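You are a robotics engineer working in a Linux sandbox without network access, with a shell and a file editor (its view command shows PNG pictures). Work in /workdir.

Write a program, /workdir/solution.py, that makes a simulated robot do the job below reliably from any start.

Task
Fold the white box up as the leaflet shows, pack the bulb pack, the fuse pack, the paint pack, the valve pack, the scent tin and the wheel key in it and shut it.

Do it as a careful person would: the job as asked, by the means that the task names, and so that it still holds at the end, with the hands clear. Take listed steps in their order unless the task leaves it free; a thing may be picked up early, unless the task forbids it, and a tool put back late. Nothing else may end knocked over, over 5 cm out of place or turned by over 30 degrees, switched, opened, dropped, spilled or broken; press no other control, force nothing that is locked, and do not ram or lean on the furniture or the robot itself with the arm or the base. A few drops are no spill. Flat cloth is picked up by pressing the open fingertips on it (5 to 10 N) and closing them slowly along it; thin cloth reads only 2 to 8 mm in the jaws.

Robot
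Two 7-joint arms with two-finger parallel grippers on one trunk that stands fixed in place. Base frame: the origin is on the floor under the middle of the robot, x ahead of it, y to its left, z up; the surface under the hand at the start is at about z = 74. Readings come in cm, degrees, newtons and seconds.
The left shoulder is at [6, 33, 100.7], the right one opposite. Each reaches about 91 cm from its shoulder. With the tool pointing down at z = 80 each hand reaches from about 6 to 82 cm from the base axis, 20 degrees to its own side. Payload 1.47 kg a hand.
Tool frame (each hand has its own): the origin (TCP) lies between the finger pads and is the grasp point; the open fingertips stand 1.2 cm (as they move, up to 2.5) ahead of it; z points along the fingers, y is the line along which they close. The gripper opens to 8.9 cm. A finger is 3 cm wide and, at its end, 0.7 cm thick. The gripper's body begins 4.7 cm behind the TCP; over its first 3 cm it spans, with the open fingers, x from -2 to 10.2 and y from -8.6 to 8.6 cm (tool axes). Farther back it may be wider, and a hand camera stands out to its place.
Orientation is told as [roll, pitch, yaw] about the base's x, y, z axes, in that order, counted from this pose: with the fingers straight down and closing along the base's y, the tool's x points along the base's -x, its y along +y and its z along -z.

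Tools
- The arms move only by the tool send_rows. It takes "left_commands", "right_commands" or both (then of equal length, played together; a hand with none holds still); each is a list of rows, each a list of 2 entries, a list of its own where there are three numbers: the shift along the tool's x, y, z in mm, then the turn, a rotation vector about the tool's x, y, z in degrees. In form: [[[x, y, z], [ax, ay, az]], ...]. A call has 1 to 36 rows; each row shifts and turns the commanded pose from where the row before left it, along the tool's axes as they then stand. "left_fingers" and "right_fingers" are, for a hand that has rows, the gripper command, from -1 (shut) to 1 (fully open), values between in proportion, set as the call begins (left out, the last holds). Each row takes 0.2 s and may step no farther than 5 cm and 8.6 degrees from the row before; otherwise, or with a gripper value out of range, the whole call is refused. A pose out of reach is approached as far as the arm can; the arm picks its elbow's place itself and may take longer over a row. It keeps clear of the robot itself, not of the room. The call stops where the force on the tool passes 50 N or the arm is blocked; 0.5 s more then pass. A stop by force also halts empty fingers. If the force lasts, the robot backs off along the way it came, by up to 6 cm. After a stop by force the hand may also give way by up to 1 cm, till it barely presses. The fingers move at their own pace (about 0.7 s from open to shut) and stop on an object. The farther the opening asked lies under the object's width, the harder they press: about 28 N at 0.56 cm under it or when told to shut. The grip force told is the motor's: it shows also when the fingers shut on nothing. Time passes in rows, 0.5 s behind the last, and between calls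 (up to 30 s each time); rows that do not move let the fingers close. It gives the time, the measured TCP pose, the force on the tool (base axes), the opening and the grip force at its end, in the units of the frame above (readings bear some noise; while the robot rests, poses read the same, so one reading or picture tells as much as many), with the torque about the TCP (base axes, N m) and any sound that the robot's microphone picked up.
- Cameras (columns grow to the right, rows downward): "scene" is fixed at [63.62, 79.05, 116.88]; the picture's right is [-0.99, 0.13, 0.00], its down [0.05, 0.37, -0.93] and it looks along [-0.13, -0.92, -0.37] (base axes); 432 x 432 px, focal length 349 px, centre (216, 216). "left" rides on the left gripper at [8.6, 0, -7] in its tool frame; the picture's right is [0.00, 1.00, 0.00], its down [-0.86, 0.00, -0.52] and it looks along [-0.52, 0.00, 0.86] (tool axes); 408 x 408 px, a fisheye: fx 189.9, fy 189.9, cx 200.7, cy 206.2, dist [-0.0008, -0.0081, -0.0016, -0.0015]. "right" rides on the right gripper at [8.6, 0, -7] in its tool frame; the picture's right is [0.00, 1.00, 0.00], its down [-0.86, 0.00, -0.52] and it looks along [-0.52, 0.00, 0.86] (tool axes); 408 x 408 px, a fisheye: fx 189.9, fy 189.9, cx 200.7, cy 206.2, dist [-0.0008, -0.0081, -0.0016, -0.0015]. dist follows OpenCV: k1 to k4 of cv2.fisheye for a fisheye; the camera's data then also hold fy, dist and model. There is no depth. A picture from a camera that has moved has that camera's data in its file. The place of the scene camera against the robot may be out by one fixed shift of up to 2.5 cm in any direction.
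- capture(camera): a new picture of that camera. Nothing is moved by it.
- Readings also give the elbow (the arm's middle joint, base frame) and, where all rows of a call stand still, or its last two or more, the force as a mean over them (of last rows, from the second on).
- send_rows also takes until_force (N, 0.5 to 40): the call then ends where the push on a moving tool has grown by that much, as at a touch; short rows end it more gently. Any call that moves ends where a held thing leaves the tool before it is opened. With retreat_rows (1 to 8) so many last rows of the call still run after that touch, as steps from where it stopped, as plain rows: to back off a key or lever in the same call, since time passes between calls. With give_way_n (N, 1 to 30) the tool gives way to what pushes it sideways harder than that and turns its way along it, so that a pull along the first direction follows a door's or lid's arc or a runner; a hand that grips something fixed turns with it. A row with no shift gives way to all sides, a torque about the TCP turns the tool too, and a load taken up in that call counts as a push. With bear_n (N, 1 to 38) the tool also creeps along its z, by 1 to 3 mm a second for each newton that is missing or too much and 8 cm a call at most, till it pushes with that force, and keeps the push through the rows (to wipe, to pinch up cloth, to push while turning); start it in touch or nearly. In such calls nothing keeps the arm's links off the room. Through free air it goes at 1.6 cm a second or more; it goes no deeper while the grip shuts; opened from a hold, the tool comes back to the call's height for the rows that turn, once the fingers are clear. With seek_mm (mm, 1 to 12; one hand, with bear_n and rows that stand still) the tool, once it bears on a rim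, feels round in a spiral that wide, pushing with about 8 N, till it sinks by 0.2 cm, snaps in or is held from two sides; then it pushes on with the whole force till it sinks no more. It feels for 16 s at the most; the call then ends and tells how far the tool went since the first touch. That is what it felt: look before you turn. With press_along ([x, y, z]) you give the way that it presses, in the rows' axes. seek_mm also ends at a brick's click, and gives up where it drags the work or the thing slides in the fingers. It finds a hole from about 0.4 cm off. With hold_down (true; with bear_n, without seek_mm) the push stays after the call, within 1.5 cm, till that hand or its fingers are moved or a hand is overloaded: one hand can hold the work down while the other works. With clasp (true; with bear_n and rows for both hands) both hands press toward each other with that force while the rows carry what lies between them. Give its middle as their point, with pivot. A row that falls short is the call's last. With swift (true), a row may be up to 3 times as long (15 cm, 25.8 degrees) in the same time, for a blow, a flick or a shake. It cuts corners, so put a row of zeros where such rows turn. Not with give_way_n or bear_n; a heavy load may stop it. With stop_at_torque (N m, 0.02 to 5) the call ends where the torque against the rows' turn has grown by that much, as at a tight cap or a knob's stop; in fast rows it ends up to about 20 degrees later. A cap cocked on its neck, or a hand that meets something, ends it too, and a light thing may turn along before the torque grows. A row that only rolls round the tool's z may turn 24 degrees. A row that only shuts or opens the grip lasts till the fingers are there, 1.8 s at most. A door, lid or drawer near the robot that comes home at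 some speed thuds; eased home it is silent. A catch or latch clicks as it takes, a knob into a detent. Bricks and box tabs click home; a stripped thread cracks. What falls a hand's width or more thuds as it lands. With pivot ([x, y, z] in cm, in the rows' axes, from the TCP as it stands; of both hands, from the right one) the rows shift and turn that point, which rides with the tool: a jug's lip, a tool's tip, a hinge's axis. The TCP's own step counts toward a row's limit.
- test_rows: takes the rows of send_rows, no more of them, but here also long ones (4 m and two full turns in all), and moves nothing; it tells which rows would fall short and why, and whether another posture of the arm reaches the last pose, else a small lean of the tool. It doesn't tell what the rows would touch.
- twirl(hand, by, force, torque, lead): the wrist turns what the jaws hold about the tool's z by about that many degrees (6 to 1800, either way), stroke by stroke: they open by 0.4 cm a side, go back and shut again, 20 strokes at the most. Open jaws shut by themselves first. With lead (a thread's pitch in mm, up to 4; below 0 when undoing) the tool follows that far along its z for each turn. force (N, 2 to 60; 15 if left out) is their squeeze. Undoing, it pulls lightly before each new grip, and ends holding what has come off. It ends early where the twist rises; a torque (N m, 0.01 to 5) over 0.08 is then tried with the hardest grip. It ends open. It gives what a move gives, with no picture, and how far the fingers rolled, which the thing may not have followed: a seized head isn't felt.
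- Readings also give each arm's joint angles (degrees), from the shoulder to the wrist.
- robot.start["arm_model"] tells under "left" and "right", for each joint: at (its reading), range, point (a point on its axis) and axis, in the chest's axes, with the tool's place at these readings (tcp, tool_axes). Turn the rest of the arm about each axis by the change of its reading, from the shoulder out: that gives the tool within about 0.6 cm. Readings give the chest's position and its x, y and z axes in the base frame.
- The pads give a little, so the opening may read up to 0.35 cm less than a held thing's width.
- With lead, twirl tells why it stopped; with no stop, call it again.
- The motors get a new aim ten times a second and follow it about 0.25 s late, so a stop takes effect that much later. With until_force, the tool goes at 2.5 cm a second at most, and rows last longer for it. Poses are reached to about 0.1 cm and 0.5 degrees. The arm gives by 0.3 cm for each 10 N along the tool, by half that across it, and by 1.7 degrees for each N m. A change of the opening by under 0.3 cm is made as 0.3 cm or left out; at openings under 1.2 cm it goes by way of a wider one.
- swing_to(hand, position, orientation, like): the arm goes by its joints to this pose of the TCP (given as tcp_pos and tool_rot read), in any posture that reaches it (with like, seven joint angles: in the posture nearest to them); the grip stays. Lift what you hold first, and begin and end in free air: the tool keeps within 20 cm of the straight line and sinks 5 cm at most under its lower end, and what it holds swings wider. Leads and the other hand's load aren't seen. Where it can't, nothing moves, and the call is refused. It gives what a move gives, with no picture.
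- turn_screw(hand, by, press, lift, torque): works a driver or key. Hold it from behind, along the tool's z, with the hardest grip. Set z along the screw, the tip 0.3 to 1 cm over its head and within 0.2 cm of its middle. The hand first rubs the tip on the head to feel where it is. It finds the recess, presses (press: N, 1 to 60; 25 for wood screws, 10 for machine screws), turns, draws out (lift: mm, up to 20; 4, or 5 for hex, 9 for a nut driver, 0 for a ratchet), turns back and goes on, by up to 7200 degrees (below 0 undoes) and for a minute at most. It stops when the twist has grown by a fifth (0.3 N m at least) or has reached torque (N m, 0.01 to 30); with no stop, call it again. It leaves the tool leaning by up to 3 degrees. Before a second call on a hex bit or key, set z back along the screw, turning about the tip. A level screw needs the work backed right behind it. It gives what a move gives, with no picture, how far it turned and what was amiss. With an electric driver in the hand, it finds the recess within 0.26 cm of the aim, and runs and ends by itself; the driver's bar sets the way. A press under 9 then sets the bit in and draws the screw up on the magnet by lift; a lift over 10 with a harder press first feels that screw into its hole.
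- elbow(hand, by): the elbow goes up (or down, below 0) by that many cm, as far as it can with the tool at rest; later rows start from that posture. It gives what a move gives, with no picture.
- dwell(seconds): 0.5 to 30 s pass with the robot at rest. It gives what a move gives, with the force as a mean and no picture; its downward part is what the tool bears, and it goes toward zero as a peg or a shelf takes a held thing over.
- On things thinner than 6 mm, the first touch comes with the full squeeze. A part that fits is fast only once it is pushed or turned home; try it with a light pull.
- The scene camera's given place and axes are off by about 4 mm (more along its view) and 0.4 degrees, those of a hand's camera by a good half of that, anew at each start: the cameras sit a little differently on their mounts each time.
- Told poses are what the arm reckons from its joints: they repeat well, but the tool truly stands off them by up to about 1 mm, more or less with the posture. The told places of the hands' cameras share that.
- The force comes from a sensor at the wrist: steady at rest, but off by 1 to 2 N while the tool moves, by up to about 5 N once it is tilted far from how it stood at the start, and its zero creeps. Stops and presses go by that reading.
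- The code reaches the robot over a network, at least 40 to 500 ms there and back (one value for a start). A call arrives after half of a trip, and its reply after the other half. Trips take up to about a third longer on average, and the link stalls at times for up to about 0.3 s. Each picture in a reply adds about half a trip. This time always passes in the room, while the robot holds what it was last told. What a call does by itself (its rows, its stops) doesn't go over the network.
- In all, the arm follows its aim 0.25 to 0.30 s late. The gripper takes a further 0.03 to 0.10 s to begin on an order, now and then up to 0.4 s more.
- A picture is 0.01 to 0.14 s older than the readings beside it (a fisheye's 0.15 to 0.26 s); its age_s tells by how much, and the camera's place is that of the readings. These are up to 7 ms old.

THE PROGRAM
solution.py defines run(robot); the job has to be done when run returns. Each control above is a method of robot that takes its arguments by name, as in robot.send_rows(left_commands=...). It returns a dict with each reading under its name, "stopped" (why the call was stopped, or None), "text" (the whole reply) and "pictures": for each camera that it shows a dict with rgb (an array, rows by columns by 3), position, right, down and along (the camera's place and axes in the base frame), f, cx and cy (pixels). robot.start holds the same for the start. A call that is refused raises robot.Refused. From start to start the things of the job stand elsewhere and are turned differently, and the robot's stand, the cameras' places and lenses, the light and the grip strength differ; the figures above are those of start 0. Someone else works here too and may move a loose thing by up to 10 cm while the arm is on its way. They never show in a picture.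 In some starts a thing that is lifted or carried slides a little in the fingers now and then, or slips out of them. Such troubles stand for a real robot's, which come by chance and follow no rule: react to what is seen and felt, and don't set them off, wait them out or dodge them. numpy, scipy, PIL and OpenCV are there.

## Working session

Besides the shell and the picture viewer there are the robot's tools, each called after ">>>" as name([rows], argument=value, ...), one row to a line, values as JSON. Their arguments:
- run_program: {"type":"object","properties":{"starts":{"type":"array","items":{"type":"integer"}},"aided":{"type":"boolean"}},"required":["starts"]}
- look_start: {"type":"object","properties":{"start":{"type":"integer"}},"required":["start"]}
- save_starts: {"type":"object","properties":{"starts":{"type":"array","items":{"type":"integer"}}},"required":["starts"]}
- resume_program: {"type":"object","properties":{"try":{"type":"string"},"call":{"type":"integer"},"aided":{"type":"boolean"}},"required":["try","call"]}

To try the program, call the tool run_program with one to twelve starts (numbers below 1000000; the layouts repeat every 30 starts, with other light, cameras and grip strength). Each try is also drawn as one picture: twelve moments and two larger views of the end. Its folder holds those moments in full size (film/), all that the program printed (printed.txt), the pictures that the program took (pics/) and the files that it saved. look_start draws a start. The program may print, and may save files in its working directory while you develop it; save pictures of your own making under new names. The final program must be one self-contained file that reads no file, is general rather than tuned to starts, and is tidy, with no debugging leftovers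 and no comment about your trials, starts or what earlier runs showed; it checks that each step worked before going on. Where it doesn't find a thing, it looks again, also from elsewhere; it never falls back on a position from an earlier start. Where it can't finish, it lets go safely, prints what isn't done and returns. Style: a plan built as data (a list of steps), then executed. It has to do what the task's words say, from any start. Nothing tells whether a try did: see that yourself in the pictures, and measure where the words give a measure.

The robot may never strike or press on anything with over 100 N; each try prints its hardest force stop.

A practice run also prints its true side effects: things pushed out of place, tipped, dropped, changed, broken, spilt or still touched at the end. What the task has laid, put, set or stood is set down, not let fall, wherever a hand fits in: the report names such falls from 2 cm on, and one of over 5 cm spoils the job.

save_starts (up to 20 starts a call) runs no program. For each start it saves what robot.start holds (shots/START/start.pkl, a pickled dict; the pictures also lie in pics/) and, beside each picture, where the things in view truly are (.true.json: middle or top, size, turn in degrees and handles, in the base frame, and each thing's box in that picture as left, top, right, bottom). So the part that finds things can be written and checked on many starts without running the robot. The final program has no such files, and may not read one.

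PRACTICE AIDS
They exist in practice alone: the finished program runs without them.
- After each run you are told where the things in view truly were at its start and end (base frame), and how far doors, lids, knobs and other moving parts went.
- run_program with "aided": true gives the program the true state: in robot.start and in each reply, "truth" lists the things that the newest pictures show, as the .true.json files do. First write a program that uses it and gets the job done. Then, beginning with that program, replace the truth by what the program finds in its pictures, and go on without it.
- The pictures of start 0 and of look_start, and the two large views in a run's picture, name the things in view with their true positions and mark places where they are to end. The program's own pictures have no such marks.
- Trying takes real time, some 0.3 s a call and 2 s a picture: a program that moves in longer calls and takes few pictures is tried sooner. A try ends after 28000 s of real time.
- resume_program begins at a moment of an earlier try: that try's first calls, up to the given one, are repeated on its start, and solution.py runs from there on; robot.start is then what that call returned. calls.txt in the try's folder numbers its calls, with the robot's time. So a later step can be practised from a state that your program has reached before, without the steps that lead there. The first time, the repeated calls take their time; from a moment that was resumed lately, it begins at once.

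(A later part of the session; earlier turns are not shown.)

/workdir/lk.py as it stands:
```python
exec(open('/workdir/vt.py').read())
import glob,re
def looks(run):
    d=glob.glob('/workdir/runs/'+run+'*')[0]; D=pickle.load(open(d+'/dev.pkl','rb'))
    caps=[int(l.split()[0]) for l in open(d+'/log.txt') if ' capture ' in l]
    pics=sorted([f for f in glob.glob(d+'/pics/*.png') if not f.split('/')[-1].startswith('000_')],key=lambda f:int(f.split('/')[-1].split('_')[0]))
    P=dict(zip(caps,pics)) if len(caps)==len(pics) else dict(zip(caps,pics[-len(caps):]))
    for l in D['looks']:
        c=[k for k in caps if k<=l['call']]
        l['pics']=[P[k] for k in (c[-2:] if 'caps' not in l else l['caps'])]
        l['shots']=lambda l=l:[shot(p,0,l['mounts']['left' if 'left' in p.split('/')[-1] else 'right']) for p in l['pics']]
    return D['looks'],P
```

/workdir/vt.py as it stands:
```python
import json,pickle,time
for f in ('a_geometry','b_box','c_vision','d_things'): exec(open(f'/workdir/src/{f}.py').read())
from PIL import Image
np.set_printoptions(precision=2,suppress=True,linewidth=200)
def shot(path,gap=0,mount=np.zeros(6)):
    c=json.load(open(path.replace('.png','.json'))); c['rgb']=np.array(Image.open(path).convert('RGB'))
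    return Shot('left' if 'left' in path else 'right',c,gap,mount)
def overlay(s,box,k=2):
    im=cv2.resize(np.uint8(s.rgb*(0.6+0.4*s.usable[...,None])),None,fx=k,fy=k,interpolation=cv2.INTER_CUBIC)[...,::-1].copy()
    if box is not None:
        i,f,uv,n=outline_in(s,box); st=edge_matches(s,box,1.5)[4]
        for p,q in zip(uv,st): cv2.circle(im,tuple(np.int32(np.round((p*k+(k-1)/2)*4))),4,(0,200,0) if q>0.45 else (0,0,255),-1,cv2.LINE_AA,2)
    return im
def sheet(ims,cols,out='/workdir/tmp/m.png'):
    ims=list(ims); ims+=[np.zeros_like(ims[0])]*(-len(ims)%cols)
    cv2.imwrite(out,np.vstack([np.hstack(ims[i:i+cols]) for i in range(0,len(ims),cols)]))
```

```bash
cd /workdir; cat src/g_fold.py
```

```text
# ---------------------------------------------------------------- folding
# Points and tool orientations are in box axes. "Near" panels hang over the table's edge.

SLIP, FLEX = 0.13, 0.55                        # what the fingertips lose of a slide: a share, and a length


def work_place(job):
    """Where the blank is folded: one side over the table's edge, with room for a finger before the robot's stand."""
    box = job.box
    return Box(max(job.edge + 6, 37.4), -9 * box.side, 90 * box.side, box.folds)


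def approach(job, hand, pose, **options):
    job.rig.go(hand, *job.rig.over(hand, pose, job.clear_height()), **options)


def hold(job, hand, a, v, rot, newtons, z=CARD):
    """Pin the card down with the shut fingertips."""
    rig, box, spot = job.rig, job.box, lowest_spot(rot)
    approach(job, hand, box.at((a, v, max(6.5, z + 2)), rot, spot), gap=0, still=1)
    zero = rig.force(hand)
    rig.go(hand, box.at((a, v, z - 0.7), rot, spot), touch=4)
    if not -0.6 < box.spot_of(rig.pose(hand), spot)[2] - z < 1.2:
        raise Trouble('the fingers did not land on the card')
    rig.bear(hand, newtons, zero)


def align(job, attempt):
    """Slide the blank under two fingertips till one side hangs over the table's edge."""
    rig, box, goal = job.rig, job.box, work_place(job)
    spots = {box.fore: (0, -3), box.rear: (0, 21)}
    for hand, spot in spots.items():
        hold(job, hand, *spot, tool(), 12)
    shift, swivel = goal.centre - box.centre, wrap(goal.lid - box.lid)
    shares = np.linspace(0, 1 + SLIP, 3 + int(norm(shift) + abs(swivel) / 2.5))[1:]
    ways = {hand: [] for hand in spots}
    for hand, share in product(spots, shares):
        (point, rot), turned = rig.aim[hand], spin(Z * swivel * share)
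        slide = box.centre + shift * share + turned @ (point - box.centre) - point
        ways[hand].append((point + slide * (1 + FLEX / (norm(slide) + 0.15)), turned @ rot))
    job.box = box.moved(*shift[:2], swivel)
    rig.move(ways, still=2)
    rig.lift_off(*spots)


def aligned(job, attempt):
    off = job.box.world([(0, -15, 0), (0, 31, 0)]) - work_place(job).centre
    return np.abs(off[:, 0]).max() < 0.65 + 0.1 * attempt and abs(job.box.centre[1] - work_place(job).centre[1]) < 2.5


def start_far_panel(job, attempt, name, clamp, lifter, v, width, reach, top):
    """Clamp a far panel and tip the rest of the blank up from its near edge, which opens the crease."""
    rig, box = job.rig, job.box
    clamp, lifter = getattr(box, clamp), getattr(box, lifter)
    rot, hinge = tool(0, 180, 30), PANELS[name].hinge[0]

    def at(a, z):
        return box.at((a, v[1], z), rot, CAMERA_EDGE)

    def carrying(angle):
        return at(hinge - (hinge + reach) * cos(angle) + 1.25, HALF + (hinge + reach) * sin(angle) - 2.17)

    approach(job, lifter, box.at((-reach - 3, v[1], 14), tool(), TIP), gap=0)
    hold(job, clamp, hinge + width - 1.7, v[0], tool(), 18)
    way_in = [at(-reach - 3, 10), at(-reach - 2.6, 3), at(-reach + 0.6, -2.6)]
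    rig.go(lifter, *way_in, carrying(-1), step=2)
    rig.go(lifter, *map(carrying, np.linspace(2, top, 12)), step=2, still=20)
    rig.go(lifter, *map(carrying, np.linspace(top - 4, -1, 11)), *way_in[::-1], step=3)
    rig.go(clamp, raised(rig.pose(clamp), 0.1), raised(rig.pose(clamp), 1.6), step=0.3)
    job.box = box.moved(folds={name: 0.4 * top})
    job.marks.add(name + ' started')


def swing(hinge, out, width, angle, inset, slope):
    """Where the fingertip is when a finger of this slope carries a panel's edge an inset from its tip."""
    def way(t):
        return out * cos(t) + Z * sin(t)

    return vec(*hinge, HALF) + width * way(angle) + HALF * way(angle - 90) - inset * way(max(angle, slope))


def overfold(job, hand, rot, spot, path, start, top, limit, seconds):
    """Carry a panel along a path of angles far past square, hold it there and let it spring back."""
    rig, box = job.rig, job.box
    zero, angle = rig.force(hand), 125
    rig.go(hand, *(box.at(path(t), rot, spot) for t in np.linspace(start, angle, 21)))
    while angle < top + 15 and norm(rig.force(hand) - zero) < limit:
        tip = box.spot_of(rig.pose(hand), spot)
        reached = min(range(90, 180), key=lambda t: norm(path(t) - tip))
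        if reached >= top - 2:
            break
        angle += min(8, top - reached + 1)
        rig.go(hand, box.at(path(angle), rot, spot))
    rig.wait(seconds)
    rig.go(hand, *(box.at(path(t), rot, spot) for t in np.linspace(angle - 10, 55, 8)),
           box.at(path(35) + Z * 9, rot, spot))


def fold_far_panel(job, attempt, name, holder, pin, v, width, top, limit, seconds):
    """Push a started far panel up by its edge and over."""
    rig, box = job.rig, job.box
    holder, hand = (box.rear, box.fore) if holder == 'rear' else (box.fore, box.rear)
    hinge, rot = PANELS[name].hinge[0], tool(0, -90 if hand == box.fore else 90, 10)

    def path(angle):
        return swing((hinge, v), X, width, angle, 1.25, 90) - X * 0.45 * np.clip((70 - angle) / 40, 0, 1)

    approach(job, hand, box.at((hinge + width + 1.2, v, 12), rot, BACK_EDGE), gap=0)
    hold(job, holder, *pin)
    job.marks.discard(name + ' started')
    rig.go(hand, *(box.at((hinge + width + a, v, 0.4), rot, BACK_EDGE) for a in (1.2, -0.55)))
    overfold(job, hand, rot, BACK_EDGE, path, 20, top + 4 * attempt, limit, min(30, seconds + 8 * attempt))
    rig.lift_off(holder)


def fold_near_panel(job, attempt, name, pin, v, width, top, limit, seconds):
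    """Lift an overhanging panel from below and push it over."""
    rig, box = job.rig, job.box
    hinge, rot = PANELS[name].hinge[0], tool(0, 180, 30)

    def path(angle):
        return swing((hinge, v), -X, width, angle, np.interp(angle, (20, 50), (1.9, 1.25)), 60)

    approach(job, box.rear, box.at((hinge - width - 2.2, v, 10), rot, CAMERA_EDGE), gap=0)
    hold(job, box.fore, *pin)
    rig.go(box.rear, *(box.at((hinge - width - a, v, z), rot, CAMERA_EDGE) for a, z in ((2.2, 3), (0, -2))))
    overfold(job, box.rear, rot, CAMERA_EDGE, path, -5, top + 4 * attempt, limit, min(30, seconds + 8 * attempt))
    rig.lift_off(box.fore)


def fold_ears(job, attempt, which, least, top, seconds):
    """Sweep the ears at the front or the back into the box."""
    rig, box = job.rig, job.box
    way = 1 if which == 'back' else -1
    hand, holder = (box.rear, box.fore)[::way]
    rot = tool(0, 90 * way, 12)
    hold(job, holder, 0, -2 * way, tool(0, -90 * way, 20), 25)
    for end, sign in ENDS.items():
        if box.folds[f'{end} {which} ear'] >= least:
            continue

        def behind(angle, rise=0):
            along, back = vec(-sign * sin(angle), way * cos(angle), 0), vec(sign * cos(angle), way * sin(angle), 0)
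            point = vec(sign * 10.45, way * EAR, 2 + rise) + 3.6 * along + back * (np.abs(back) @ (1.48, 0.7, 0) + HALF)
            return box.at(point - X * sign * np.interp(angle, (0, 40, 90, 130), (0, 0.6, 0.6, 0)), rot, TIP)

        approach(job, hand, behind(-40, 7), gap=0)
        rig.go(hand, behind(-40), *map(behind, np.linspace(-30, top, 18)))
        rig.wait(seconds * 3 ** min(attempt, 1))
        rig.go(hand, *map(behind, np.linspace(top - 15, 0.4 * top, 6)), behind(0.4 * top, 8))
    rig.lift_off(holder)


def lift_by_corner(job, hinge, width, top, middle, seconds):
    """Lift a front panel by its overhanging corner, slide along it toward the middle and push it over."""
    rig, box, rot = job.rig, job.box, tool(0, -90, 35)

    def carrying(angle, a):
        return box.at(swing((a, hinge), -Y, width, angle, np.interp(angle, (20, 55), (1.6, 1.2)), 55), rot, REAR_FACE)

    rig.go(box.fore, box.at((-9.4, -21.2, 8), rot, REAR_FACE), box.at((-9.4, -19.8, -1.8), rot, REAR_FACE))
    rig.go(box.fore, *(carrying(t, np.interp(t, (36, 75), (-9.4, middle))) for t in np.linspace(-6, top, 24)), step=1.5)
    rig.wait(seconds)
    rig.go(box.fore, *(carrying(t, middle) for t in np.linspace(top - 10, 0.4 * top, 6)),
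           box.at((middle, hinge - width - 3, 8), rot, REAR_FACE))


def crease_wall_top(job, attempt):
    box = job.box
    approach(job, box.fore, box.at((-9.4, -22, 12), tool(0, -90, 35), TIP), gap=0)
    hold(job, box.rear, 1, -10.8, tool(0, 90, 45), 30)
    lift_by_corner(job, -13.1, 5.05, 112 + 10 * attempt, -6, 8)
    job.rig.lift_off(box.rear)


def raise_front_wall(job, attempt):
    box = job.box
    approach(job, box.fore, box.at((-9.4, -22, 12), tool(0, -90, 35), TIP), gap=0)
    hold(job, box.rear, -1, 2, tool(-20, 90, 35), 30)
    lift_by_corner(job, FRONT, 4.95, 88, -1, 5 + 8 * attempt)
    job.rig.lift_off(box.rear)


# The open jaws roll the front wall over: the inner fingertip's v and z, and the outer one's z.
ROLL = ((-4.9, 7.4, 3.8), (-4.35, 6.15, 3.7), (-4.3, 5.1, 3.5), (-4.4, 4.15, 3.2), (-4.7, 3.35, 3.0),
        (-5.05, 2.5, 2.5), (-5.3, 1.55, 1.55), (-5.8, 1.1, 1.1))


def roll_front_wall(job, attempt):
    """Roll the inner wall down over the ears between the jaws."""
    rig, box, hand = job.rig, job.box, job.box.fore

    def jaws(inner, outer):
        span = vec(*inner) - vec(*outer)
        gap = norm(span)
        return box.at((3, *outer), tool(0, -90, bearing(span)), (0, gap / 2, tip_ahead(gap))), gap

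    pose, gap = jaws((-12.6, 7.4), (-16, 3.8))
    approach(job, hand, pose, gap=gap)
    hold(job, box.rear, -1, 2, tool(-20, 90, 35), 30)
    zero = rig.force(hand)
    for v, z, outer in ROLL:
        pose, gap = jaws((v, z), (-8.45, outer))
        if not rig.go(hand, pose, gap=gap, step=1, angle=4, still=1):
            rig.go(hand, pose, step=1, angle=4, still=1)
        if (rig.force(hand) - zero)[2] > 22:
            raise Trouble('the front wall jams')
    rig.lift_off(box.rear, by=3)
    pinch_front_wall(job)


def pinch_front_wall(job):
    """Shut the jaws on the double wall, rocking it outward so that its tabs don't stick on the base."""
    rig, box, hand = job.rig, job.box, job.box.fore
    rig.go(hand, raised(rig.pose(hand), 0.1), gap=0, still=8)
    upright = rig.aim[hand]
    for lean in (6, 9, 12, 12, 15, 15):
        if rig.gap(hand) < 1.05:
            break
        spot = (0, rig.gap(hand) / 2, REACH)
        rig.go(hand, box.at(box.spot_of(upright, spot), tool(0, -90, lean), spot), angle=3, still=3)
        rig.go(hand, upright, angle=3, still=2)
    rig.go(hand, gap=5, still=4)
    rig.lift_off(hand, box.rear, by=7)


def lock_front_wall(job, attempt):
    """Press the double wall down till its tabs click into the base."""
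    rig, box, hand = job.rig, job.box, job.box.fore

    def on_top(z):
        return box.at((1, -7.9 + 0.15 * (5.3 - z), z), tool(), TIP)

    approach(job, hand, on_top(6.5), gap=0, still=2)
    zero = rig.force(hand)
    for z in np.arange(5.3, 2.8, -0.3):
        rig.go(hand, on_top(z), step=0.3, still=1)
        if rig.heard('click'):
            job.marks.add('clicked')
        if (rig.force(hand) - zero)[2] > 30:
            job.marks.add('locked')
            break
    rig.lift_off(hand)


def fold_flap(job, attempt):
    """Crease the flap only part way: its spring against the front wall is what keeps the lid shut."""
    rig, box, hand, rot = job.rig, job.box, job.box.rear, tool(0, 90, 35)
    top, rim = 112 + 12 * attempt, FLAP + TUCK

    def at(a, v, z):
        return box.at((a, v, z), rot, FORE_FACE)

    def carrying(angle, a):
        return at(*swing((a, FLAP), Y, TUCK, angle, np.interp(angle, (20, 55), (1.6, 1.1)), 55))

    approach(job, hand, at(-8.4, rim + 3, 10), gap=0)
    hold(job, box.fore, 0.5, 21, tool(0, -80, 25), 28)
    rig.go(hand, at(-8.4, rim + 1.6, -1.8))
    rig.go(hand, *(carrying(t, -8.4) for t in np.linspace(-6, 66, 12)), step=1.5, still=8)
    rig.go(hand, carrying(45, -8.4), carrying(20, -8.4), at(-8.4, rim + 1.5, 1), at(0.5, rim + 1.5, 1),
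           at(0.5, rim + 1, 0.4))
    rig.go(hand, *(carrying(t, 0.5) for t in np.linspace(24, top, 20)), step=1.5)
    rig.wait(2)
    rig.go(hand, *(carrying(t, 0.5) for t in np.linspace(top - 12, 45, 6)), at(0, FLAP + 6, 8))
    rig.lift_off(box.fore)


def start_back_wall(job, attempt):
    """Lift the lid by its overhanging edge, so that a finger can get under it afterwards."""
    rig, box, hand, rot = job.rig, job.box, job.box.rear, tool(0, 180, 38)
    top, radius = 54 + 5 * attempt, 7.0

    def at(a, v, z):
        return box.at((a, v, z), rot, CAMERA_EDGE)

    def carrying(angle):
        edge = swing((-9.85, BACK), Y, radius, angle, 0, 0)
        return at(*(edge + Y * 0.6 * sin(angle) + 2.2 * rot[:, 2]))

    approach(job, hand, at(-15, 22, 12), gap=0)
    hold(job, box.fore, -1, 3, tool(0, -90, 25), 28)
    rig.go(hand, at(-13, BACK + radius, 4), at(-11.5, BACK + radius, -2.4), carrying(-4))
    rig.go(hand, *map(carrying, np.linspace(0, top, 18)), step=1)
    rig.wait(5)
    rig.go(hand, *map(carrying, np.linspace(top - 8, 15, 5)), at(-14, BACK + radius, 2), at(-17, 20, 18))
    rig.lift_off(box.fore)


def under_lid(box, angle, rot, spot, inset):
    """The pose in which a finger carries the flat back wall and lid at this angle."""
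    return box.at(swing((0, BACK), Y, FLAP - BACK, angle, inset, np.degrees(np.arcsin(-rot[2, 2]))), rot, spot)


def raise_back_wall(job, attempt):
    rig, box, hand, rot = job.rig, job.box, job.box.rear, tool(0, 90, 58)
    start = np.clip(box.folds['back wall'] - 8, 10, 30)

    def carrying(angle):
        return under_lid(box, angle, rot, FORE_FACE, 2.5)

    approach(job, hand, box.at((0, 34, 8), rot, FORE_FACE), gap=0)
    hold(job, box.fore, -1, 3, tool(0, -90, 25), 28)
    rig.go(hand, carrying(start))
    rig.go(hand, *map(carrying, np.linspace(start, 96, 24)), step=1.5)
    rig.wait(10)
    rig.go(hand, *map(carrying, np.linspace(88, 32, 7)), box.at((0, 32, 14), rot, FORE_FACE))
    rig.lift_off(box.fore)


def pull_onto_table(job, attempt):
    """Take the box by its front wall and slide it wholly onto the table."""
    rig, box, hand = job.rig, job.box, job.box.fore
    goal = work_place(job).moved(dx=5.5)
    approach(job, hand, box.at((0, -EAR, 9), tool(), TIP), gap=4)
    if not rig.go(hand, box.at((0, -EAR, 2.2), tool(), TIP), touch=5):
        raise Trouble('the fingers did not pass the front wall')
    rig.go(hand, gap=0.5, still=5)
    job.box = goal
    rig.go(hand, goal.at((0, -EAR, 2.2), tool(), TIP), step=1, angle=3)
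    rig.go(hand, gap=4, still=3)
    rig.lift_off(hand)


def on_the_table(job, attempt):
    goal = work_place(job).moved(dx=5.5)
    return norm(job.box.centre - goal.centre) < 1.5 and abs(wrap(job.box.lid - goal.lid)) < 5


def on_lid(rise, distance, above=HALF):
    """A point on the lid's outer face while the back wall stands and the lid is open by this angle."""
    return vec(0, BACK - distance * cos(rise) + above * sin(rise), 4.96 + distance * sin(rise) + above * cos(rise))


def shut_lid(job, attempt):
    """One finger brings the lid down while the other backs the back wall; the other hand tucks the flap in."""
    rig, box = job.rig, job.box
    rear, fore, gap = box.rear, box.fore, 6.8
    inner, outer = (0, gap / 2, tip_ahead(gap)), (0, gap / 2 + 0.52, tip_ahead(gap))

    def raising(angle):
        return under_lid(box, angle, tool(0, 90, 50), outer, np.interp(angle, (60, 90), (2.5, 5)))

    def tipping(rise):
        distance, lean = (np.interp(rise, (45, 90), span) for span in ((7.5, 10.3), (40, 50)))
        return box.at(on_lid(rise, distance), tool(0, 90, lean), outer if rise > lean else inner)

    def closing(rise, back=8.36):
        point = on_lid(rise, 6)
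        return box.at(point, tool(0, 90, np.degrees(np.arccos(min(1, (back - point[1]) / gap)))), inner)

    def tucking(angle):
        point = on_lid(20, FLAP - LID, 0) + vec(0, -TUCK * cos(angle - 20) - HALF, -TUCK * sin(angle - 20) - 1)
        return box.at(point, tool(-90), BACK_EDGE)

    start = box.folds['back wall'] - 9
    approach(job, rear, box.at((0, 32, 16), tool(0, 90, 50), outer), gap=gap)
    rig.go(rear, raising(start))
    hold(job, fore, 0, -7.85, tool(0, -90, 48), 15, z=5.1)
    rig.go(rear, *map(raising, np.linspace(start + 6, 90, 10)), step=2)
    rig.go(rear, *map(tipping, np.linspace(85, 40, 12)), step=1.2)
    rig.go(rear, *map(closing, np.linspace(35, 20, 5)), step=1, angle=4, still=2)
    point, rot = rig.pose(fore)
    out = -box.axes[:, 1]
    rig.go(fore, (point + Z * 0.1, rot), (point + Z * 0.5, rot), step=0.2)
    rig.go(fore, (point + Z * 0.8 + out * 3, rot), (point + Z * 3 + out * 8, rot),
           box.at((0, -14, 9), tool(-90), BACK_EDGE), tucking(box.folds['flap'] - 12))
    rig.go(fore, *map(tucking, np.linspace(box.folds['flap'], 102, 6)), step=0.4, still=2)
    rig.go(rear, *map(closing, (17, 14, 12, 9)), step=0.3, angle=2, still=2)
    point, rot = rig.pose(fore)
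    rig.go(fore, (point + out * 4, rot), (point + Z * 6 + out * 8, rot))
    zero = rig.force(rear)
    for rise in (4, 0, -3, -5, -7):
        rig.go(rear, closing(rise, 8.5), step=0.4, angle=2, still=1)
        if (rig.force(rear) - zero)[2] > 12:
            break
    rig.wait(5)
    rig.lift_off(rear)
```

```bash
cd /workdir; cat src/h_pack.py src/i_plan.py
```

```text
# ---------------------------------------------------------------- carrying the things

CARRY, OVER_WALL = 4.3, 6.8                    # heights of a carried thing's underside
# Each thing's place in the box (a, v), and how its length is turned from v. The jaws close along a.
PLACES = {'bulb pack': (5.5, -2.7, 0), 'fuse pack': (-1.2, 4.2, 90), 'paint pack': (-6.65, -1.6, 0),
          'valve pack': (-1.0, -2.3, 0), 'scent tin': (5.4, 3.7, 0), 'wheel key': (-6.65, 4.9, 0)}
Grip = namedtuple('Grip', 'hand camera lean spot width opening cost')      # spot: the thing's foot, in tool axes


def slack(hand, pose):
    """How much farther the arm could stretch."""
    point, along = pose[0], pose[1][:, 2]
    back = shoulder(hand) - point + 24.7 * along
    return 64.9 - norm(back - 7.6 * unit(back - (back @ along) * along))


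def within_reach(hand, pose):
    """The pose, leant toward the shoulder as far as it takes to reach it."""
    axis = heading(bearing(shoulder(hand) - pose[0]) + 90)
    poses = [(pose[0], spin(axis * lean) @ pose[1]) for lean in range(0, 40, 3)]
    return next((leant for leant in poses if slack(hand, leant) > 1.5), poses[-1])


def holding(grip, foot, camera=None):
    """The hand's pose when the gripped thing stands on this point."""
    camera = grip.camera if camera is None else camera
    rot = tool(camera, camera + 180, grip.lean)
    return foot - rot @ grip.spot, rot


def best_grip(job, thing, turns):
    """The most upright grip that the arm reaches and the neighbours leave room for, or None."""
    hand = job.box.rear if job.boxed(thing.foot) else 'left' if thing.foot[1] > 0 else 'right'
    out = bearing(thing.foot - shoulder(hand))
    others = [solid(other) for other in job.things.values() if other.name != thing.name]
    others += [corners for corners in job.box.corners() if corners[:, 2].max() > TABLE + 1]
    grips = []
    for angle, lean in product(range(0, 180, 15) if KINDS[thing.name].round else turns, range(0, 46, 5)):
        camera, width = out + wrap(thing.yaw + angle - out, 180), thing.size[0 if angle == 90 else 1]
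        rot = tool(camera, camera + 180, lean)
        pads = Z * (np.clip(thing.size[2] - 1.5, 0.6, 1.2) + 1.48 * sin(lean) + 0.8 * cos(lean))
        spot, opening = vec(0, 0, tip_ahead(width) - 0.8) - pads @ rot, min(width + 2.4, 8.88)
        fingers = [thing.foot + heading(camera) * x + heading(camera + 90) * y * (opening / 2 + 1.2)
                   for x in (-1.5, 0, 1.5) for y in (-1, 1)]
        room = min([distance_to(other, finger) for other in others for finger in fingers] + [1.5])
        grip = Grip(hand, camera, lean, spot, width, opening, lean + 20 * (1.5 - room) + abs(camera - out) / 15)
        if width < 7.5 and slack(hand, holding(grip, thing.foot)) > 1.5:
            grips.append(grip)
    return min(grips, key=lambda grip: grip.cost, default=None)


def sight(job, name, turns):
    """Look at a thing from close above till it is seen where it was expected."""
    rig = job.rig
    for aside in (0, 5, -5, 0):
        thing = job.things[name]
        grip = best_grip(job, thing, turns)
        if grip is None:
            raise Trouble(f'the {name} is out of reach')
        idle = next(hand for hand in SIGN if hand != grip.hand)
        view = camera_pose(thing.foot + Z * 20 + heading(grip.camera + 90) * aside, holding(grip, thing.foot)[1])
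        rig.untwist(grip.hand)
        approach(job, idle, (vec(42, 42 * SIGN[idle], TABLE + 27), tool()))
        approach(job, grip.hand, within_reach(grip.hand, view), gap=grip.opening, still=2)
        seen = job.note_things([rig.shot(grip.hand)], [name]).get(name)
        if seen and norm(seen.foot - thing.foot) < 2.5 and seen.size == thing.size:
            fitted = best_grip(job, seen, turns)
            if fitted and fitted.hand == grip.hand:
                return fitted, seen
    del job.things[name]
    raise Trouble(f'the {name} is not where it was')


def pick_up(job, name, turns):
    """Grip a thing and lift it a little."""
    rig, (grip, thing) = job.rig, sight(job, name, turns)
    hand = grip.hand
    approach_height = OVER_WALL if job.boxed(thing.foot) else thing.size[2] + 1
    rig.go(hand, holding(grip, thing.foot + Z * approach_height), gap=grip.opening)
    if not rig.go(hand, holding(grip, thing.foot), touch=4):
        if not job.boxed(thing.foot):
            raise Trouble(f'the fingers met something at the {name}')
        rig.go(hand, raised(rig.pose(hand), 0.2))              # it may lie on top of another
    rig.go(hand, gap=grip.width - 0.45, still=5)
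    if not rig.gripping(hand) or rig.gap(hand) > grip.width + 0.9:
        rig.go(hand, gap=grip.opening, still=3)
        raise Trouble(f'the {name} is not in the grip')
    job.held, rig.trail[hand] = hand, [rig.aim[hand]]
    del job.things[name]
    carry(job, raised(rig.aim[hand], CARRY))
    return grip, thing


def carry(job, *way, step=3, touch=None):
    """Move the held thing. Returns False if a touch ended the move."""
    rig, hand = job.rig, job.held
    arrived = rig.go(hand, *(within_reach(hand, pose) for pose in way), step=step, touch=touch)
    if not rig.gripping(hand):
        job.held, rig.trail[hand] = None, []
        raise Trouble('a thing slipped out of the fingers')
    return arrived


def set_down(job, pose, anyhow=False):
    """Lower the held thing till it stands, and let go of it."""
    rig, hand = job.rig, job.held
    if carry(job, raised(pose, 1.2), touch=3):
        carry(job, raised(pose, -0.6), step=0.25, touch=2.5)
    if rig.pose(hand)[0][2] - pose[0][2] > 1.5 and not anyhow:
        raise Trouble('the place for a thing is not free')
    rig.go(hand, gap=rig.gap(hand) + 1.0, still=3)
    job.held, rig.trail[hand] = None, []
    rig.lift_off(hand, by=9)


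def work_zone(job):
    """Outlines of the room that the blank sweeps on its way to the edge, and that the folding takes."""
    box, goal = job.box, work_place(job)
    shift, swivel = goal.centre - box.centre, wrap(goal.lid - box.lid)
    swept = [corners for t in (0, 0.5, 1) for corners in box.moved(*shift[:2] * t, swivel * t).corners()]
    return [np.vstack(swept), goal.world([(a, v, 0) for a in (-15, 18) for v in (-27, 41)])]


def in_the_way(job):
    zone = work_zone(job)
    return [name for name, thing in job.things.items()
            if min(distance_to(outline, point) for outline in zone for point in solid(thing)) < 1.2]


def free_place(job, thing, hand):
    """A bare place in easy reach, near the thing and clear of the work and of the other things."""
    def room(free):
        return cv2.distanceTransform(np.uint8(free), cv2.DIST_L2, 5) * CELL - np.hypot(*thing.size[:2]) / 2

    def outside(outlines):
        free = np.ones(MAP.shape[:2], np.uint8)
        for points in outlines:
            cv2.fillPoly(free, [cv2.convexHull(np.int32(np.round(cells(points))))], 0)
        return free

    stretch = np.linalg.norm((MAP - shoulder(hand))[..., :2], axis=-1)
    margin = np.min([room(job.bare | (outside([solid(thing)]) == 0)) - 2, room(outside(work_zone(job))) - 2.5,
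                     room(outside(map(solid, job.things.values()))) - 4, 66 - stretch, stretch - 25,
                     MAP[..., 1] * SIGN[hand] - 12, np.zeros_like(stretch)], 0)
    return MAP.reshape(-1, 3)[np.argmax(20 * margin - np.linalg.norm(MAP - thing.foot, axis=-1))]


def move_aside(job, name):
    grip, thing = pick_up(job, name, (0, 90))
    foot = free_place(job, thing, grip.hand)
    camera = bearing(foot - shoulder(grip.hand))
    outline = np.vstack(job.box.corners())
    crosses = any(distance_to(outline, point) < 5 for point in np.linspace(thing.foot, foot, 12))
    height = Z * max(CARRY, crosses * (job.box.top() + 1.5))
    carry(job, holding(grip, thing.foot + height), holding(grip, foot + height, camera))
    set_down(job, holding(grip, foot, camera))
    job.things[name] = thing._replace(foot=foot, yaw=thing.yaw + camera - grip.camera)


def make_room(job, attempt):
    for name in in_the_way(job):
        move_aside(job, name)


def room_made(job, attempt):
    return surveyed(job) and not in_the_way(job)


def pack(job, attempt, name):
    """Carry a thing low to the box, round the raised lid if need be, and set it in its place."""
    box, (a, v, angle) = job.box, PLACES[name]
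    grip, fallen_in = best_grip(job, job.things[name], (angle,)), job.boxed(job.things[name].foot)
    if fallen_in and attempt == TRIES - 1:
        job.packed[name] = job.things.pop(name)
        return
    if not fallen_in and (grip is None or grip.lean > 0 or grip.cost > 32):
        move_aside(job, name)
    grip, thing = pick_up(job, name, (angle,))
    origin, camera = box.local(thing.foot), box.lid + 180
    if job.boxed(thing.foot):
        way = [((a, v, box.local(job.rig.aim[grip.hand][0] + job.rig.aim[grip.hand][1] @ grip.spot)[2]), camera)]
    elif origin[1] > -15:
        way = [((17, origin[1].clip(3, 33), CARRY), 0), ((17, 3, CARRY), 0), ((17, 3, OVER_WALL), camera),
               ((a, v, OVER_WALL), camera)]
    else:
        way = [((origin[0].clip(-5, 12), -15, CARRY), camera), ((origin[0].clip(-5, 12), -15, OVER_WALL), camera),
               ((a, v, OVER_WALL), camera)]
    carry(job, *(holding(grip, box.world(point), turned) for point, turned in way))
    set_down(job, holding(grip, box.world((a, v, CARD)), camera))
    job.packed[name] = thing._replace(foot=box.world((a, v, CARD)), yaw=thing.yaw + camera - grip.camera)


def take_stock(job, name):
    """See whether a thing lies in its place. If it isn't seen anywhere, what was felt counts."""
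    shots = look(job)
    felt = job.packed.pop(name, None)
    job.things.pop(name, None)
    if name not in job.note_things(shots, [name]):
        survey(job)
    seen = job.things.get(name, felt)
    if felt and job.boxed(seen.foot) and norm(seen.foot - felt.foot) < 2:
        job.packed[name] = job.things.pop(name, felt)


# ---------------------------------------------------------------- the plan

Step = namedtuple('Step', 'what act observe done needs', defaults=[None])


def folding(what, act, folds, needs=None, **settings):
    """A step that is done when the cameras see each named fold at its angle or more."""
    chains = [{'wall top': ('front wall', 'wall top'), 'front wall': ('front wall', 'wall top'),
               'lid': ('back wall', 'lid')}.get(name, (name,)) for name in folds]
    return Step(what, partial(act, **settings), partial(look, chains=list(dict.fromkeys(chains))),
                lambda job, attempt: all(job.box.folds[name] >= least for name, least in folds.items()), needs)


def packing(name):
    return Step(f'pack the {name}', partial(pack, name=name), partial(take_stock, name=name),
                lambda job, attempt: name in job.packed, FIND)


def marked(mark):
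    return lambda job, attempt: mark in job.marks


def restock(job):
    if not surveyed(job):
        survey(job)


def starting(name, **settings):
    """A step that opens a far crease a little. That is too little to be seen; the fold that follows shows it."""
    return Step(f'start the {name}', partial(start_far_panel, name=name, **settings), look,
                lambda job, attempt: name + ' started' in job.marks or job.box.folds[name] > 55, ALIGN)


def look_at_front(job):
    """The front wall stays upright only when the inner wall is wedged behind it."""
    job.box = job.box.moved(folds={'inner wall': 0})
    shots = look(job, [('front wall', 'wall top')])
    if job.box.folds['front wall'] > 80:
        job.box = fit_box(shots, job.box.moved(folds=ROLLED), reaches=(4, 2, 2))


FIND = Step('find the box and the things', survey, lambda job: None, surveyed)
ALIGN = Step("lay the blank along the table's edge", align, look, aligned)
START_SIDE = starting('far side', clamp='fore', lifter='rear', v=(-1, 3), width=WALL, reach=14.95, top=50)
START_WING = starting('far wing', clamp='rear', lifter='fore', v=(22, 20), width=TUCK, reach=13.6, top=54)
START_BACK = folding('start the back wall', start_back_wall, {'back wall': 13}, ALIGN)
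PLAN = [
    FIND,
    Step('make room for the folding', make_room, restock, room_made),
    Step('true up the cameras', calibrate, lambda job: None, marked('calibrated'), ALIGN),
    folding('fold the far side up', fold_far_panel, {'far side': 70}, START_SIDE, name='far side', holder='rear',
            pin=(-1, 1, tool(60, 120, 20), 25), v=0, width=WALL, top=140, limit=10, seconds=20),
    folding('fold the near side up', fold_near_panel, {'near side': 70}, ALIGN, name='near side',
            pin=(2, -1, tool(0, -70, 20), 25), v=2, width=WALL, top=140, limit=10, seconds=20),
    folding('turn the back ears in', fold_ears, {'far back ear': 70, 'near back ear': 70},
            which='back', least=70, top=145, seconds=5),
    folding('turn the front ears in', fold_ears, {'far front ear': 62, 'near front ear': 62},
            which='front', least=62, top=140, seconds=2),
    folding('crease the top of the front wall', crease_wall_top, {'wall top': 42}, ALIGN),
    folding('raise the front wall', raise_front_wall, {'front wall': 35}, ALIGN),
    Step('roll the front wall over the ears', roll_front_wall, look_at_front,
         lambda job, attempt: job.box.folds['inner wall'] > 80),
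    Step('lock the front wall', lock_front_wall, look, marked('locked')),
    folding('fold the far wing in', fold_far_panel, {'far wing': 84}, START_WING, name='far wing', holder='fore',
            pin=(-1, 21, tool(-60, -120, 20), 28), v=21.5, width=TUCK, top=153, limit=16, seconds=12),
    folding('fold the near wing in', fold_near_panel, {'near wing': 84}, ALIGN, name='near wing',
            pin=(1, 21, tool(0, -80, 25), 28), v=23, width=TUCK, top=153, limit=16, seconds=12),
    folding('fold the flap in', fold_flap, {'flap': 40}, ALIGN),
    folding('raise the back wall', raise_back_wall, {'back wall': 34}, START_BACK),
    Step('pull the box onto the table', pull_onto_table, look, on_the_table),
    *map(packing, KINDS),
    folding('shut the lid', shut_lid, {'lid': 84}),
]


def recover(job):
    """After a mishap: put back what is held and bring both hands clear."""
    rig = job.rig
    if job.held:
        origin, *way = rig.trail[job.held]
        carry(job, *way[::-1])
        set_down(job, origin, anyhow=True)
    for hand in sorted(SIGN, key=lambda hand: rig.force(hand)[2]):
        rig.back_out(hand)


def withdraw(job):
    for hand in SIGN:
        with suppress(Trouble):
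            job.rig.rest(hand)


def carry_out(job, step):
    """Do a step till it is seen to be done. Returns whether it is."""
    for attempt in range(TRIES):
        if step.done(job, attempt):
            return True
        if step.needs and not carry_out(job, step.needs):
            return False
        for stage in (partial(step.act, job, attempt), partial(step.observe, job)):
            try:
                stage()
            except Trouble as trouble:
                print(f'While trying to {step.what}: {trouble}.')
                with suppress(Trouble):
                    recover(job)
    return step.done(job, TRIES)


def run(robot):
    job, steps = Job(robot), list(PLAN)
    withdraw(job)
    while steps and carry_out(job, steps[0]):
        del steps[0]
    withdraw(job)
    print('Not done: ' + '; '.join(step.what for step in steps) + '.' if steps else 'The box is folded, packed and shut.')
```

```bash
cd /workdir; cat sm.py; cat lg.sh; ls tmp | head -80; cat tmp/reg.py; python sm.py 052; ls runs | tail -12
```

```text
"""compact summary of runs: repeated steps, troubles, joint extremes"""
import sys,glob,re,numpy as np
for a in sys.argv[1:]:
  for d in sorted(glob.glob('/workdir/runs/'+a+'*')):
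    try: N=open(d+'/notes.txt').read().strip().split('\n')
    except Exception: print(d,'no notes'); continue
    seq=[]
    for l in N:
        m=re.match(r'\[(\d+) c(\d+) t\d+\] (\w+)',l)
        if m: seq.append(m[1]+{'lay':'a','start':'s'}.get(m[3],''))
        elif 'TROUBLE' in l: seq.append('<'+l.split('at ',1)[1][:60]+'>')
    J=np.array([[int(x) for x in m.split(',')] for m in re.findall(r'J\[([^\]]*)\]',open(d+'/log.txt').read())])
    print(d.split('/')[-1],N[-1][:40],'|',' '.join(seq),'| Jmax',np.abs(J).max(0), 'swings',open(d+'/log.txt').read().count('## swing_to'))
#!/bin/bash
# lg.sh run from to [j]
awk -v a=$2 -v b=$3 '($1+0>=a && $1+0<=b)' /workdir/runs/$1*/log.txt | if [ -z "$4" ]; then sed 's/ ## .*//'; else cat; fi | sed 's/stopped in row \([0-9]*\)[^:]*: the force on the tool changed.*got/touch\1/; s/; the commanded pose is now the measured one//' | cut -c1-${W:-230}
a.png
all.txt
avg.py
b.png
b014.png
b016.png
b018.png
m.png
m0.png
m1.png
reg.py
s0_left.png
s0_right.png
s0_scene.png
src_bak1
t1.py
t10.py
t11.py
t12.py
t13.py
t14.py
t15.py
t16.py
t17.py
t18.py
t19.py
t2.py
t20.py
t3.py
t4.py
t5.py
t6.py
t7.py
t8.py
t9.py
x1.py
x2.py
x_body.py
exec(open('/workdir/lk.py').read())
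import sys
from multiprocessing import Pool
s=open('/workdir/src/f_look.py').read(); exec(s[s.index('ROLLED ='):s.index('VIEWS')]); exec(s[s.index('def measure_box'):s.index('def look(')])
CH={'fold the far side':[('far side',)],'fold the near side':[('near side',)],'turn the back':[('far back ear',),('near back ear',)],'turn the front':[('far front ear',),('near front ear',)],'crease':[('front wall','wall top')],'raise the front':[('front wall','wall top')],'fold the far wing':[('far wing',)],'fold the near wing':[('near wing',)],'fold the flap':[('flap',)],'start the back':[('back wall',)],'raise the back':[('back wall',)],'shut':[('back wall','lid')]}
def one(run):
    L,P=looks(run); out=[]; fix={}
    for l in L:
        ch=[c for k,c in CH.items() if l['what'].startswith(k)]
        if not ch or (ONLY and l['step'] not in ONLY): continue
        b=Box(*l['before']).moved(folds={k:v for k,v in fix.items() if l['before'][3][k]>104}); b=measure_box(l['shots'](),b,ch[0]); fix=b.folds
        out.append(f"{l['step']}:"+','.join(f"{b.folds[n]:.0f}"+(f"/{l['truth'][n]:.0f}" if n in l['truth'] else '') for c in ch[0] for n in c))
    return run+' '+' '.join(out)
ONLY=[int(a) for a in sys.argv[1:] if a.isdigit() and len(a)<3]
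runs=[d.split('/')[-1] for a in sys.argv[1:] if len(a)>=3 for d in sorted(glob.glob('/workdir/runs/'+a+'*'))]
with Pool(2) as p:
    for r in p.imap(one,runs): print(r,flush=True)
052_start30 ALL DONE | 0 1 2a 2a 2 3s 3 4 5 6 7a 7 8a 8 9 10 11s 11 12a 12 13 14a 14s 14 15 16 17 18 19 20 21 22 | Jmax [159  56 132 176 109  89 158] swings 9
052_start31 FAILED at 5 turn the back ears in | 0 1 2a 2 3s 3 4 5 5 5 5 | Jmax [ 73  50  42 139  80  89 151] swings 4
052_start32 ALL DONE | 0 1 2a 2a 2 3s 3 4 5 6 7 8a 8 9 10 11s 11 12 13 14a 14s 14 15 16 17 18 19 20 21 22 | Jmax [137  64 133 175 120  82 156] swings 8
052_start33 ALL DONE | 0 <17: the bulb pack is not in the grip> 1 1 2a 2a 2a 2 3s 3 4 5 6 7 8 9 10 11s 11 12 13 14s 14 15 16 17 18 19 20 21 22 | Jmax [ 96  68  77 174 119  86 154] swings 7
052_start34 ALL DONE | 0 1 2a 2a 2 3s 3 4 5 6 7 8a 8 9 10 11a 11s 11 12 13 14s 14 15 16 <344: the fingers met something at the fuse pack> 17 17 18 19 20 21 22 | Jmax [108  57 104 177 108  88 156] swings 9
052_start35 ALL DONE | 0 <44: the bulb pack is not in the grip> 1 1 2a 2a 2a 2a 2 3a 3s 3 4 5 6 7 8a <242: the arm was stopped: stopped in row 8 (right hand): the> 8 8 9 10 11a 11s 11 12 13 14s 14a 14a 14a 14s 14 15 16 17 18 19 20 21 22 | Jmax [ 84  49 129 176 108  95 157] swings 10
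052_start44 FAILED at 5 turn the back ears in | 0 1 2a 2 3s 3 4 5 5 5 5 | Jmax [ 75  43  98 169  80  81 153] swings 6
052_start49 FAILED at 5 turn the back ears in | 0 1 2a 2a 2a 2 3s 3 4 5 5 5 5 | Jmax [ 50  38 128 158  57  81 164] swings 5
049_start28
050_start14
051_start0
052_start30
052_start31
052_start32
052_start33
052_start34
052_start35
052_start44
052_start49
053_start35
```

View /workdir/start0/pics/000_scene.png

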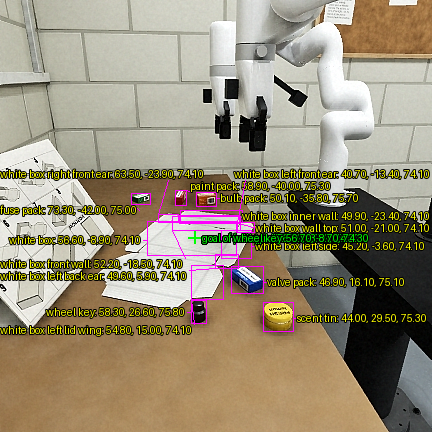

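```bash
cd /workdir; ls pics | head; ls runs | head -20; ls -la tmp/*.png; cat lk.py; ls runs/052_start30 runs/052_start30/pics | head -30
```

```text
003_start0
004_start28
005_start0
006_start7
007_start7
008_start7
009_start7
010_start7
011_start7
012_start12
013_start28
014_start28
015_start28
016_start28
017_start28
018_start28
019_start28
020_start28
021_start28
022_start28
-rw-r--r-- 1 agent agent 1256516 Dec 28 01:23 tmp/a.png
-rw-r--r-- 1 agent agent  544098 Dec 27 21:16 tmp/b.png
-rw-r--r-- 1 agent agent  678199 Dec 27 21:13 tmp/b014.png
-rw-r--r-- 1 agent agent  764884 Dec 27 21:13 tmp/b016.png
-rw-r--r-- 1 agent agent  719221 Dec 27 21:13 tmp/b018.png
-rw-r--r-- 1 agent agent  636196 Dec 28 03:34 tmp/m.png
-rw-r--r-- 1 agent agent 3111911 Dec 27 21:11 tmp/m0.png
-rw-r--r-- 1 agent agent 3293217 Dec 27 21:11 tmp/m1.png
-rw-r--r-- 1 agent agent  902250 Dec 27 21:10 tmp/s0_left.png
-rw-r--r-- 1 agent agent 1033265 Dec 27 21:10 tmp/s0_right.png
-rw-r--r-- 1 agent agent 1620687 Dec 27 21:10 tmp/s0_scene.png
exec(open('/workdir/vt.py').read())
import glob,re
def looks(run):
    d=glob.glob('/workdir/runs/'+run+'*')[0]; D=pickle.load(open(d+'/dev.pkl','rb'))
    caps=[int(l.split()[0]) for l in open(d+'/log.txt') if ' capture ' in l]
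    pics=sorted([f for f in glob.glob(d+'/pics/*.png') if not f.split('/')[-1].startswith('000_')],key=lambda f:int(f.split('/')[-1].split('_')[0]))
    P=dict(zip(caps,pics)) if len(caps)==len(pics) else dict(zip(caps,pics[-len(caps):]))
    for l in D['looks']:
        c=[k for k in caps if k<=l['call']]
        l['pics']=[P[k] for k in (c[-2:] if 'caps' not in l else l['caps'])]
        l['shots']=lambda l=l:[shot(p,0,l['mounts']['left' if 'left' in p.split('/')[-1] else 'right']) for p in l['pics']]
    return D['looks'],P
runs/052_start30:
calls.txt
dev.pkl
film
film.png
log.txt
notes.txt
pics
printed.txt
solution.py

runs/052_start30/pics:
000_left.json
000_left.png
000_right.json
000_right.png
000_scene.json
000_scene.png
008_left.json
008_left.png
009_right.json
009_right.png
011_left.json
011_left.png
012_right.json
012_right.png
016_right.json
016_right.png
032_right.json
032_right.png
```

```bash
cd /workdir; ls runs/003_start0/pics runs/004_start28/pics | head -40; ls runs; cat vt.py | head -30
```

```text
runs/003_start0/pics:
000_left.json
000_left.png
000_right.json
000_right.png
000_scene.json
000_scene.png
002_left.json
002_left.png
004_left.json
004_left.png
007_left.json
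007_left.png
009_left.json
009_left.png
011_left.json
011_left.png
014_left.json
014_left.png
016_left.json
016_left.png
018_left.json
018_left.png
021_left.json
021_left.png
022_scene.json
022_scene.png
027_scene.json
027_scene.png
030_scene.json
030_scene.png
033_scene.json
033_scene.png
035_scene.json
035_scene.png
037_scene.json
037_scene.png

runs/004_start28/pics:
000_left.json
003_start0
004_start28
005_start0
006_start7
007_start7
008_start7
009_start7
010_start7
011_start7
012_start12
013_start28
014_start28
015_start28
016_start28
017_start28
018_start28
019_start28
020_start28
021_start28
022_start28
023_start28
024_start28
025_start28
026_start28
027_start28
028_start28
029_start28
030_start28
031_start28
032_start28
033_start28
034_start28
035_start28
036_start28
037_start28
038_start28
039_start28
040_start28
041_start28
042_start28
043_start28
044_start28
045_start1
045_start14
045_start16
045_start21
045_start25
045_start26
046_start1
046_start14
046_start28
047_start1
047_start14
047_start28
048_start14
049_start0
049_start14
049_start21
049_start28
050_start14
051_start0
052_start30
052_start31
052_start32
052_start33
052_start34
052_start35
052_start44
052_start49
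053_start35
import json,pickle,time
for f in ('a_geometry','b_box','c_vision','d_things'): exec(open(f'/workdir/src/{f}.py').read())
from PIL import Image
np.set_printoptions(precision=2,suppress=True,linewidth=200)
def shot(path,gap=0,mount=np.zeros(6)):
    c=json.load(open(path.replace('.png','.json'))); c['rgb']=np.array(Image.open(path).convert('RGB'))
    return Shot('left' if 'left' in path else 'right',c,gap,mount)
def overlay(s,box,k=2):
    im=cv2.resize(np.uint8(s.rgb*(0.6+0.4*s.usable[...,None])),None,fx=k,fy=k,interpolation=cv2.INTER_CUBIC)[...,::-1].copy()
    if box is not None:
        i,f,uv,n=outline_in(s,box); st=edge_matches(s,box,1.5)[4]
        for p,q in zip(uv,st): cv2.circle(im,tuple(np.int32(np.round((p*k+(k-1)/2)*4))),4,(0,200,0) if q>0.45 else (0,0,255),-1,cv2.LINE_AA,2)
    return im
def sheet(ims,cols,out='/workdir/tmp/m.png'):
    ims=list(ims); ims+=[np.zeros_like(ims[0])]*(-len(ims)%cols)
    cv2.imwrite(out,np.vstack([np.hstack(ims[i:i+cols]) for i in range(0,len(ims),cols)]))
```

View /workdir/tmp/b.png

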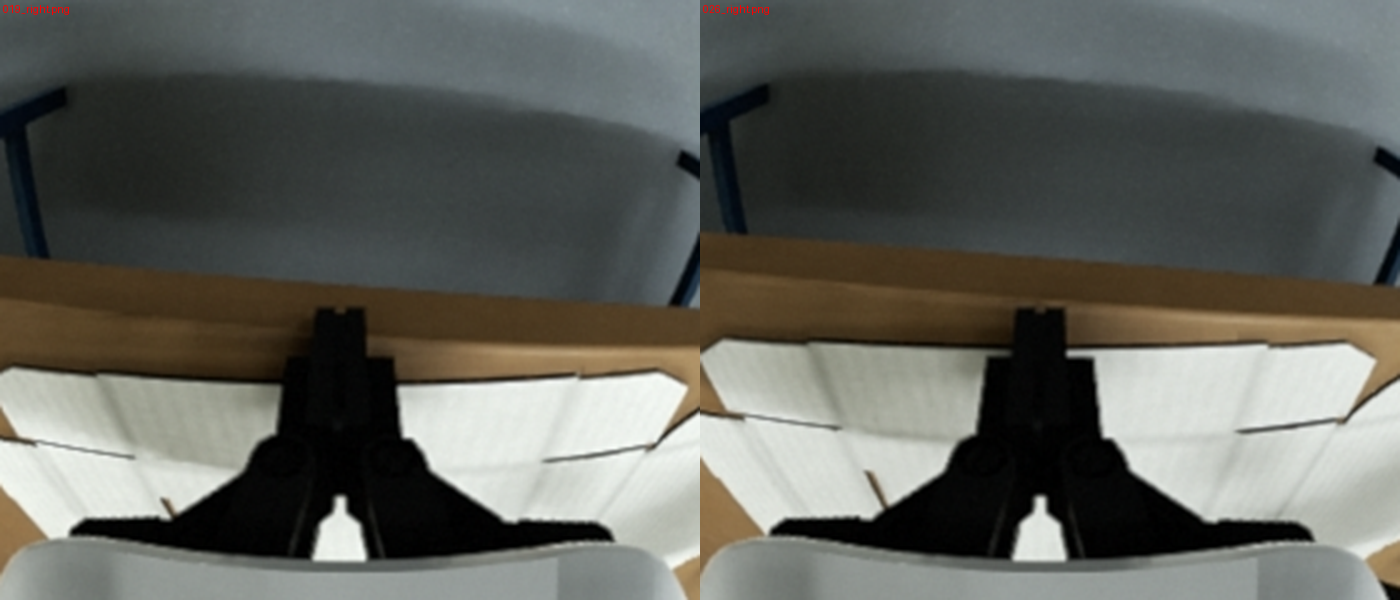

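View /workdir/tmp/b016.png

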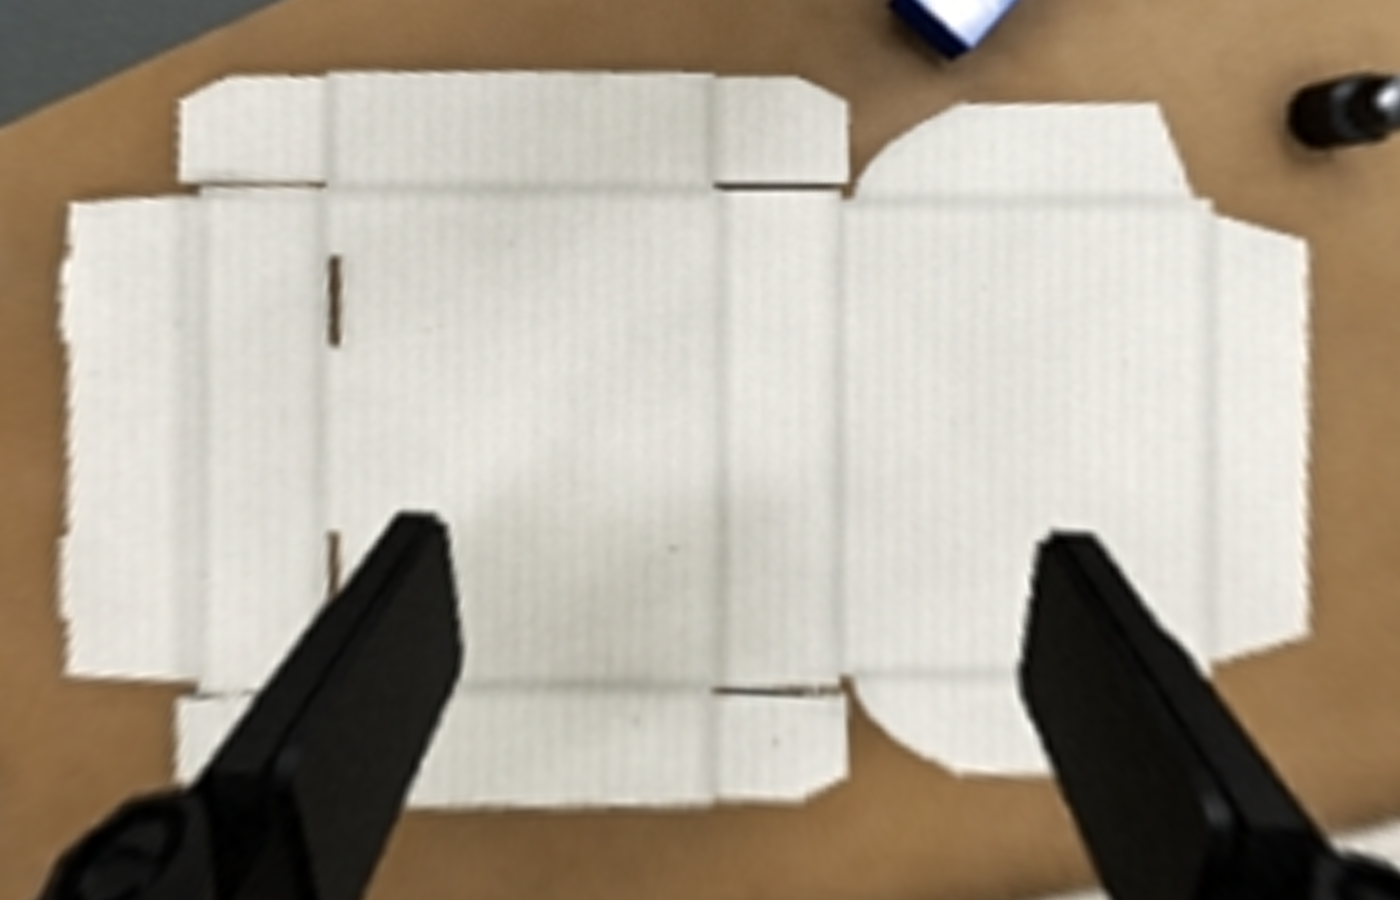

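```bash
cd /workdir; python -c "
from PIL import Image
import glob
fs=['runs/003_start0/pics/%03d_left.png'%i for i in (2,4,7,9)]
W=Image.new('RGB',(1224,1224))
for i,f in enumerate(fs): W.paste(Image.open(f).convert('RGB').resize((612,612),Image.LANCZOS),(i%2*612,i//2*612))
W.save('tmp/m.png')"
```

```text
(no output)
```

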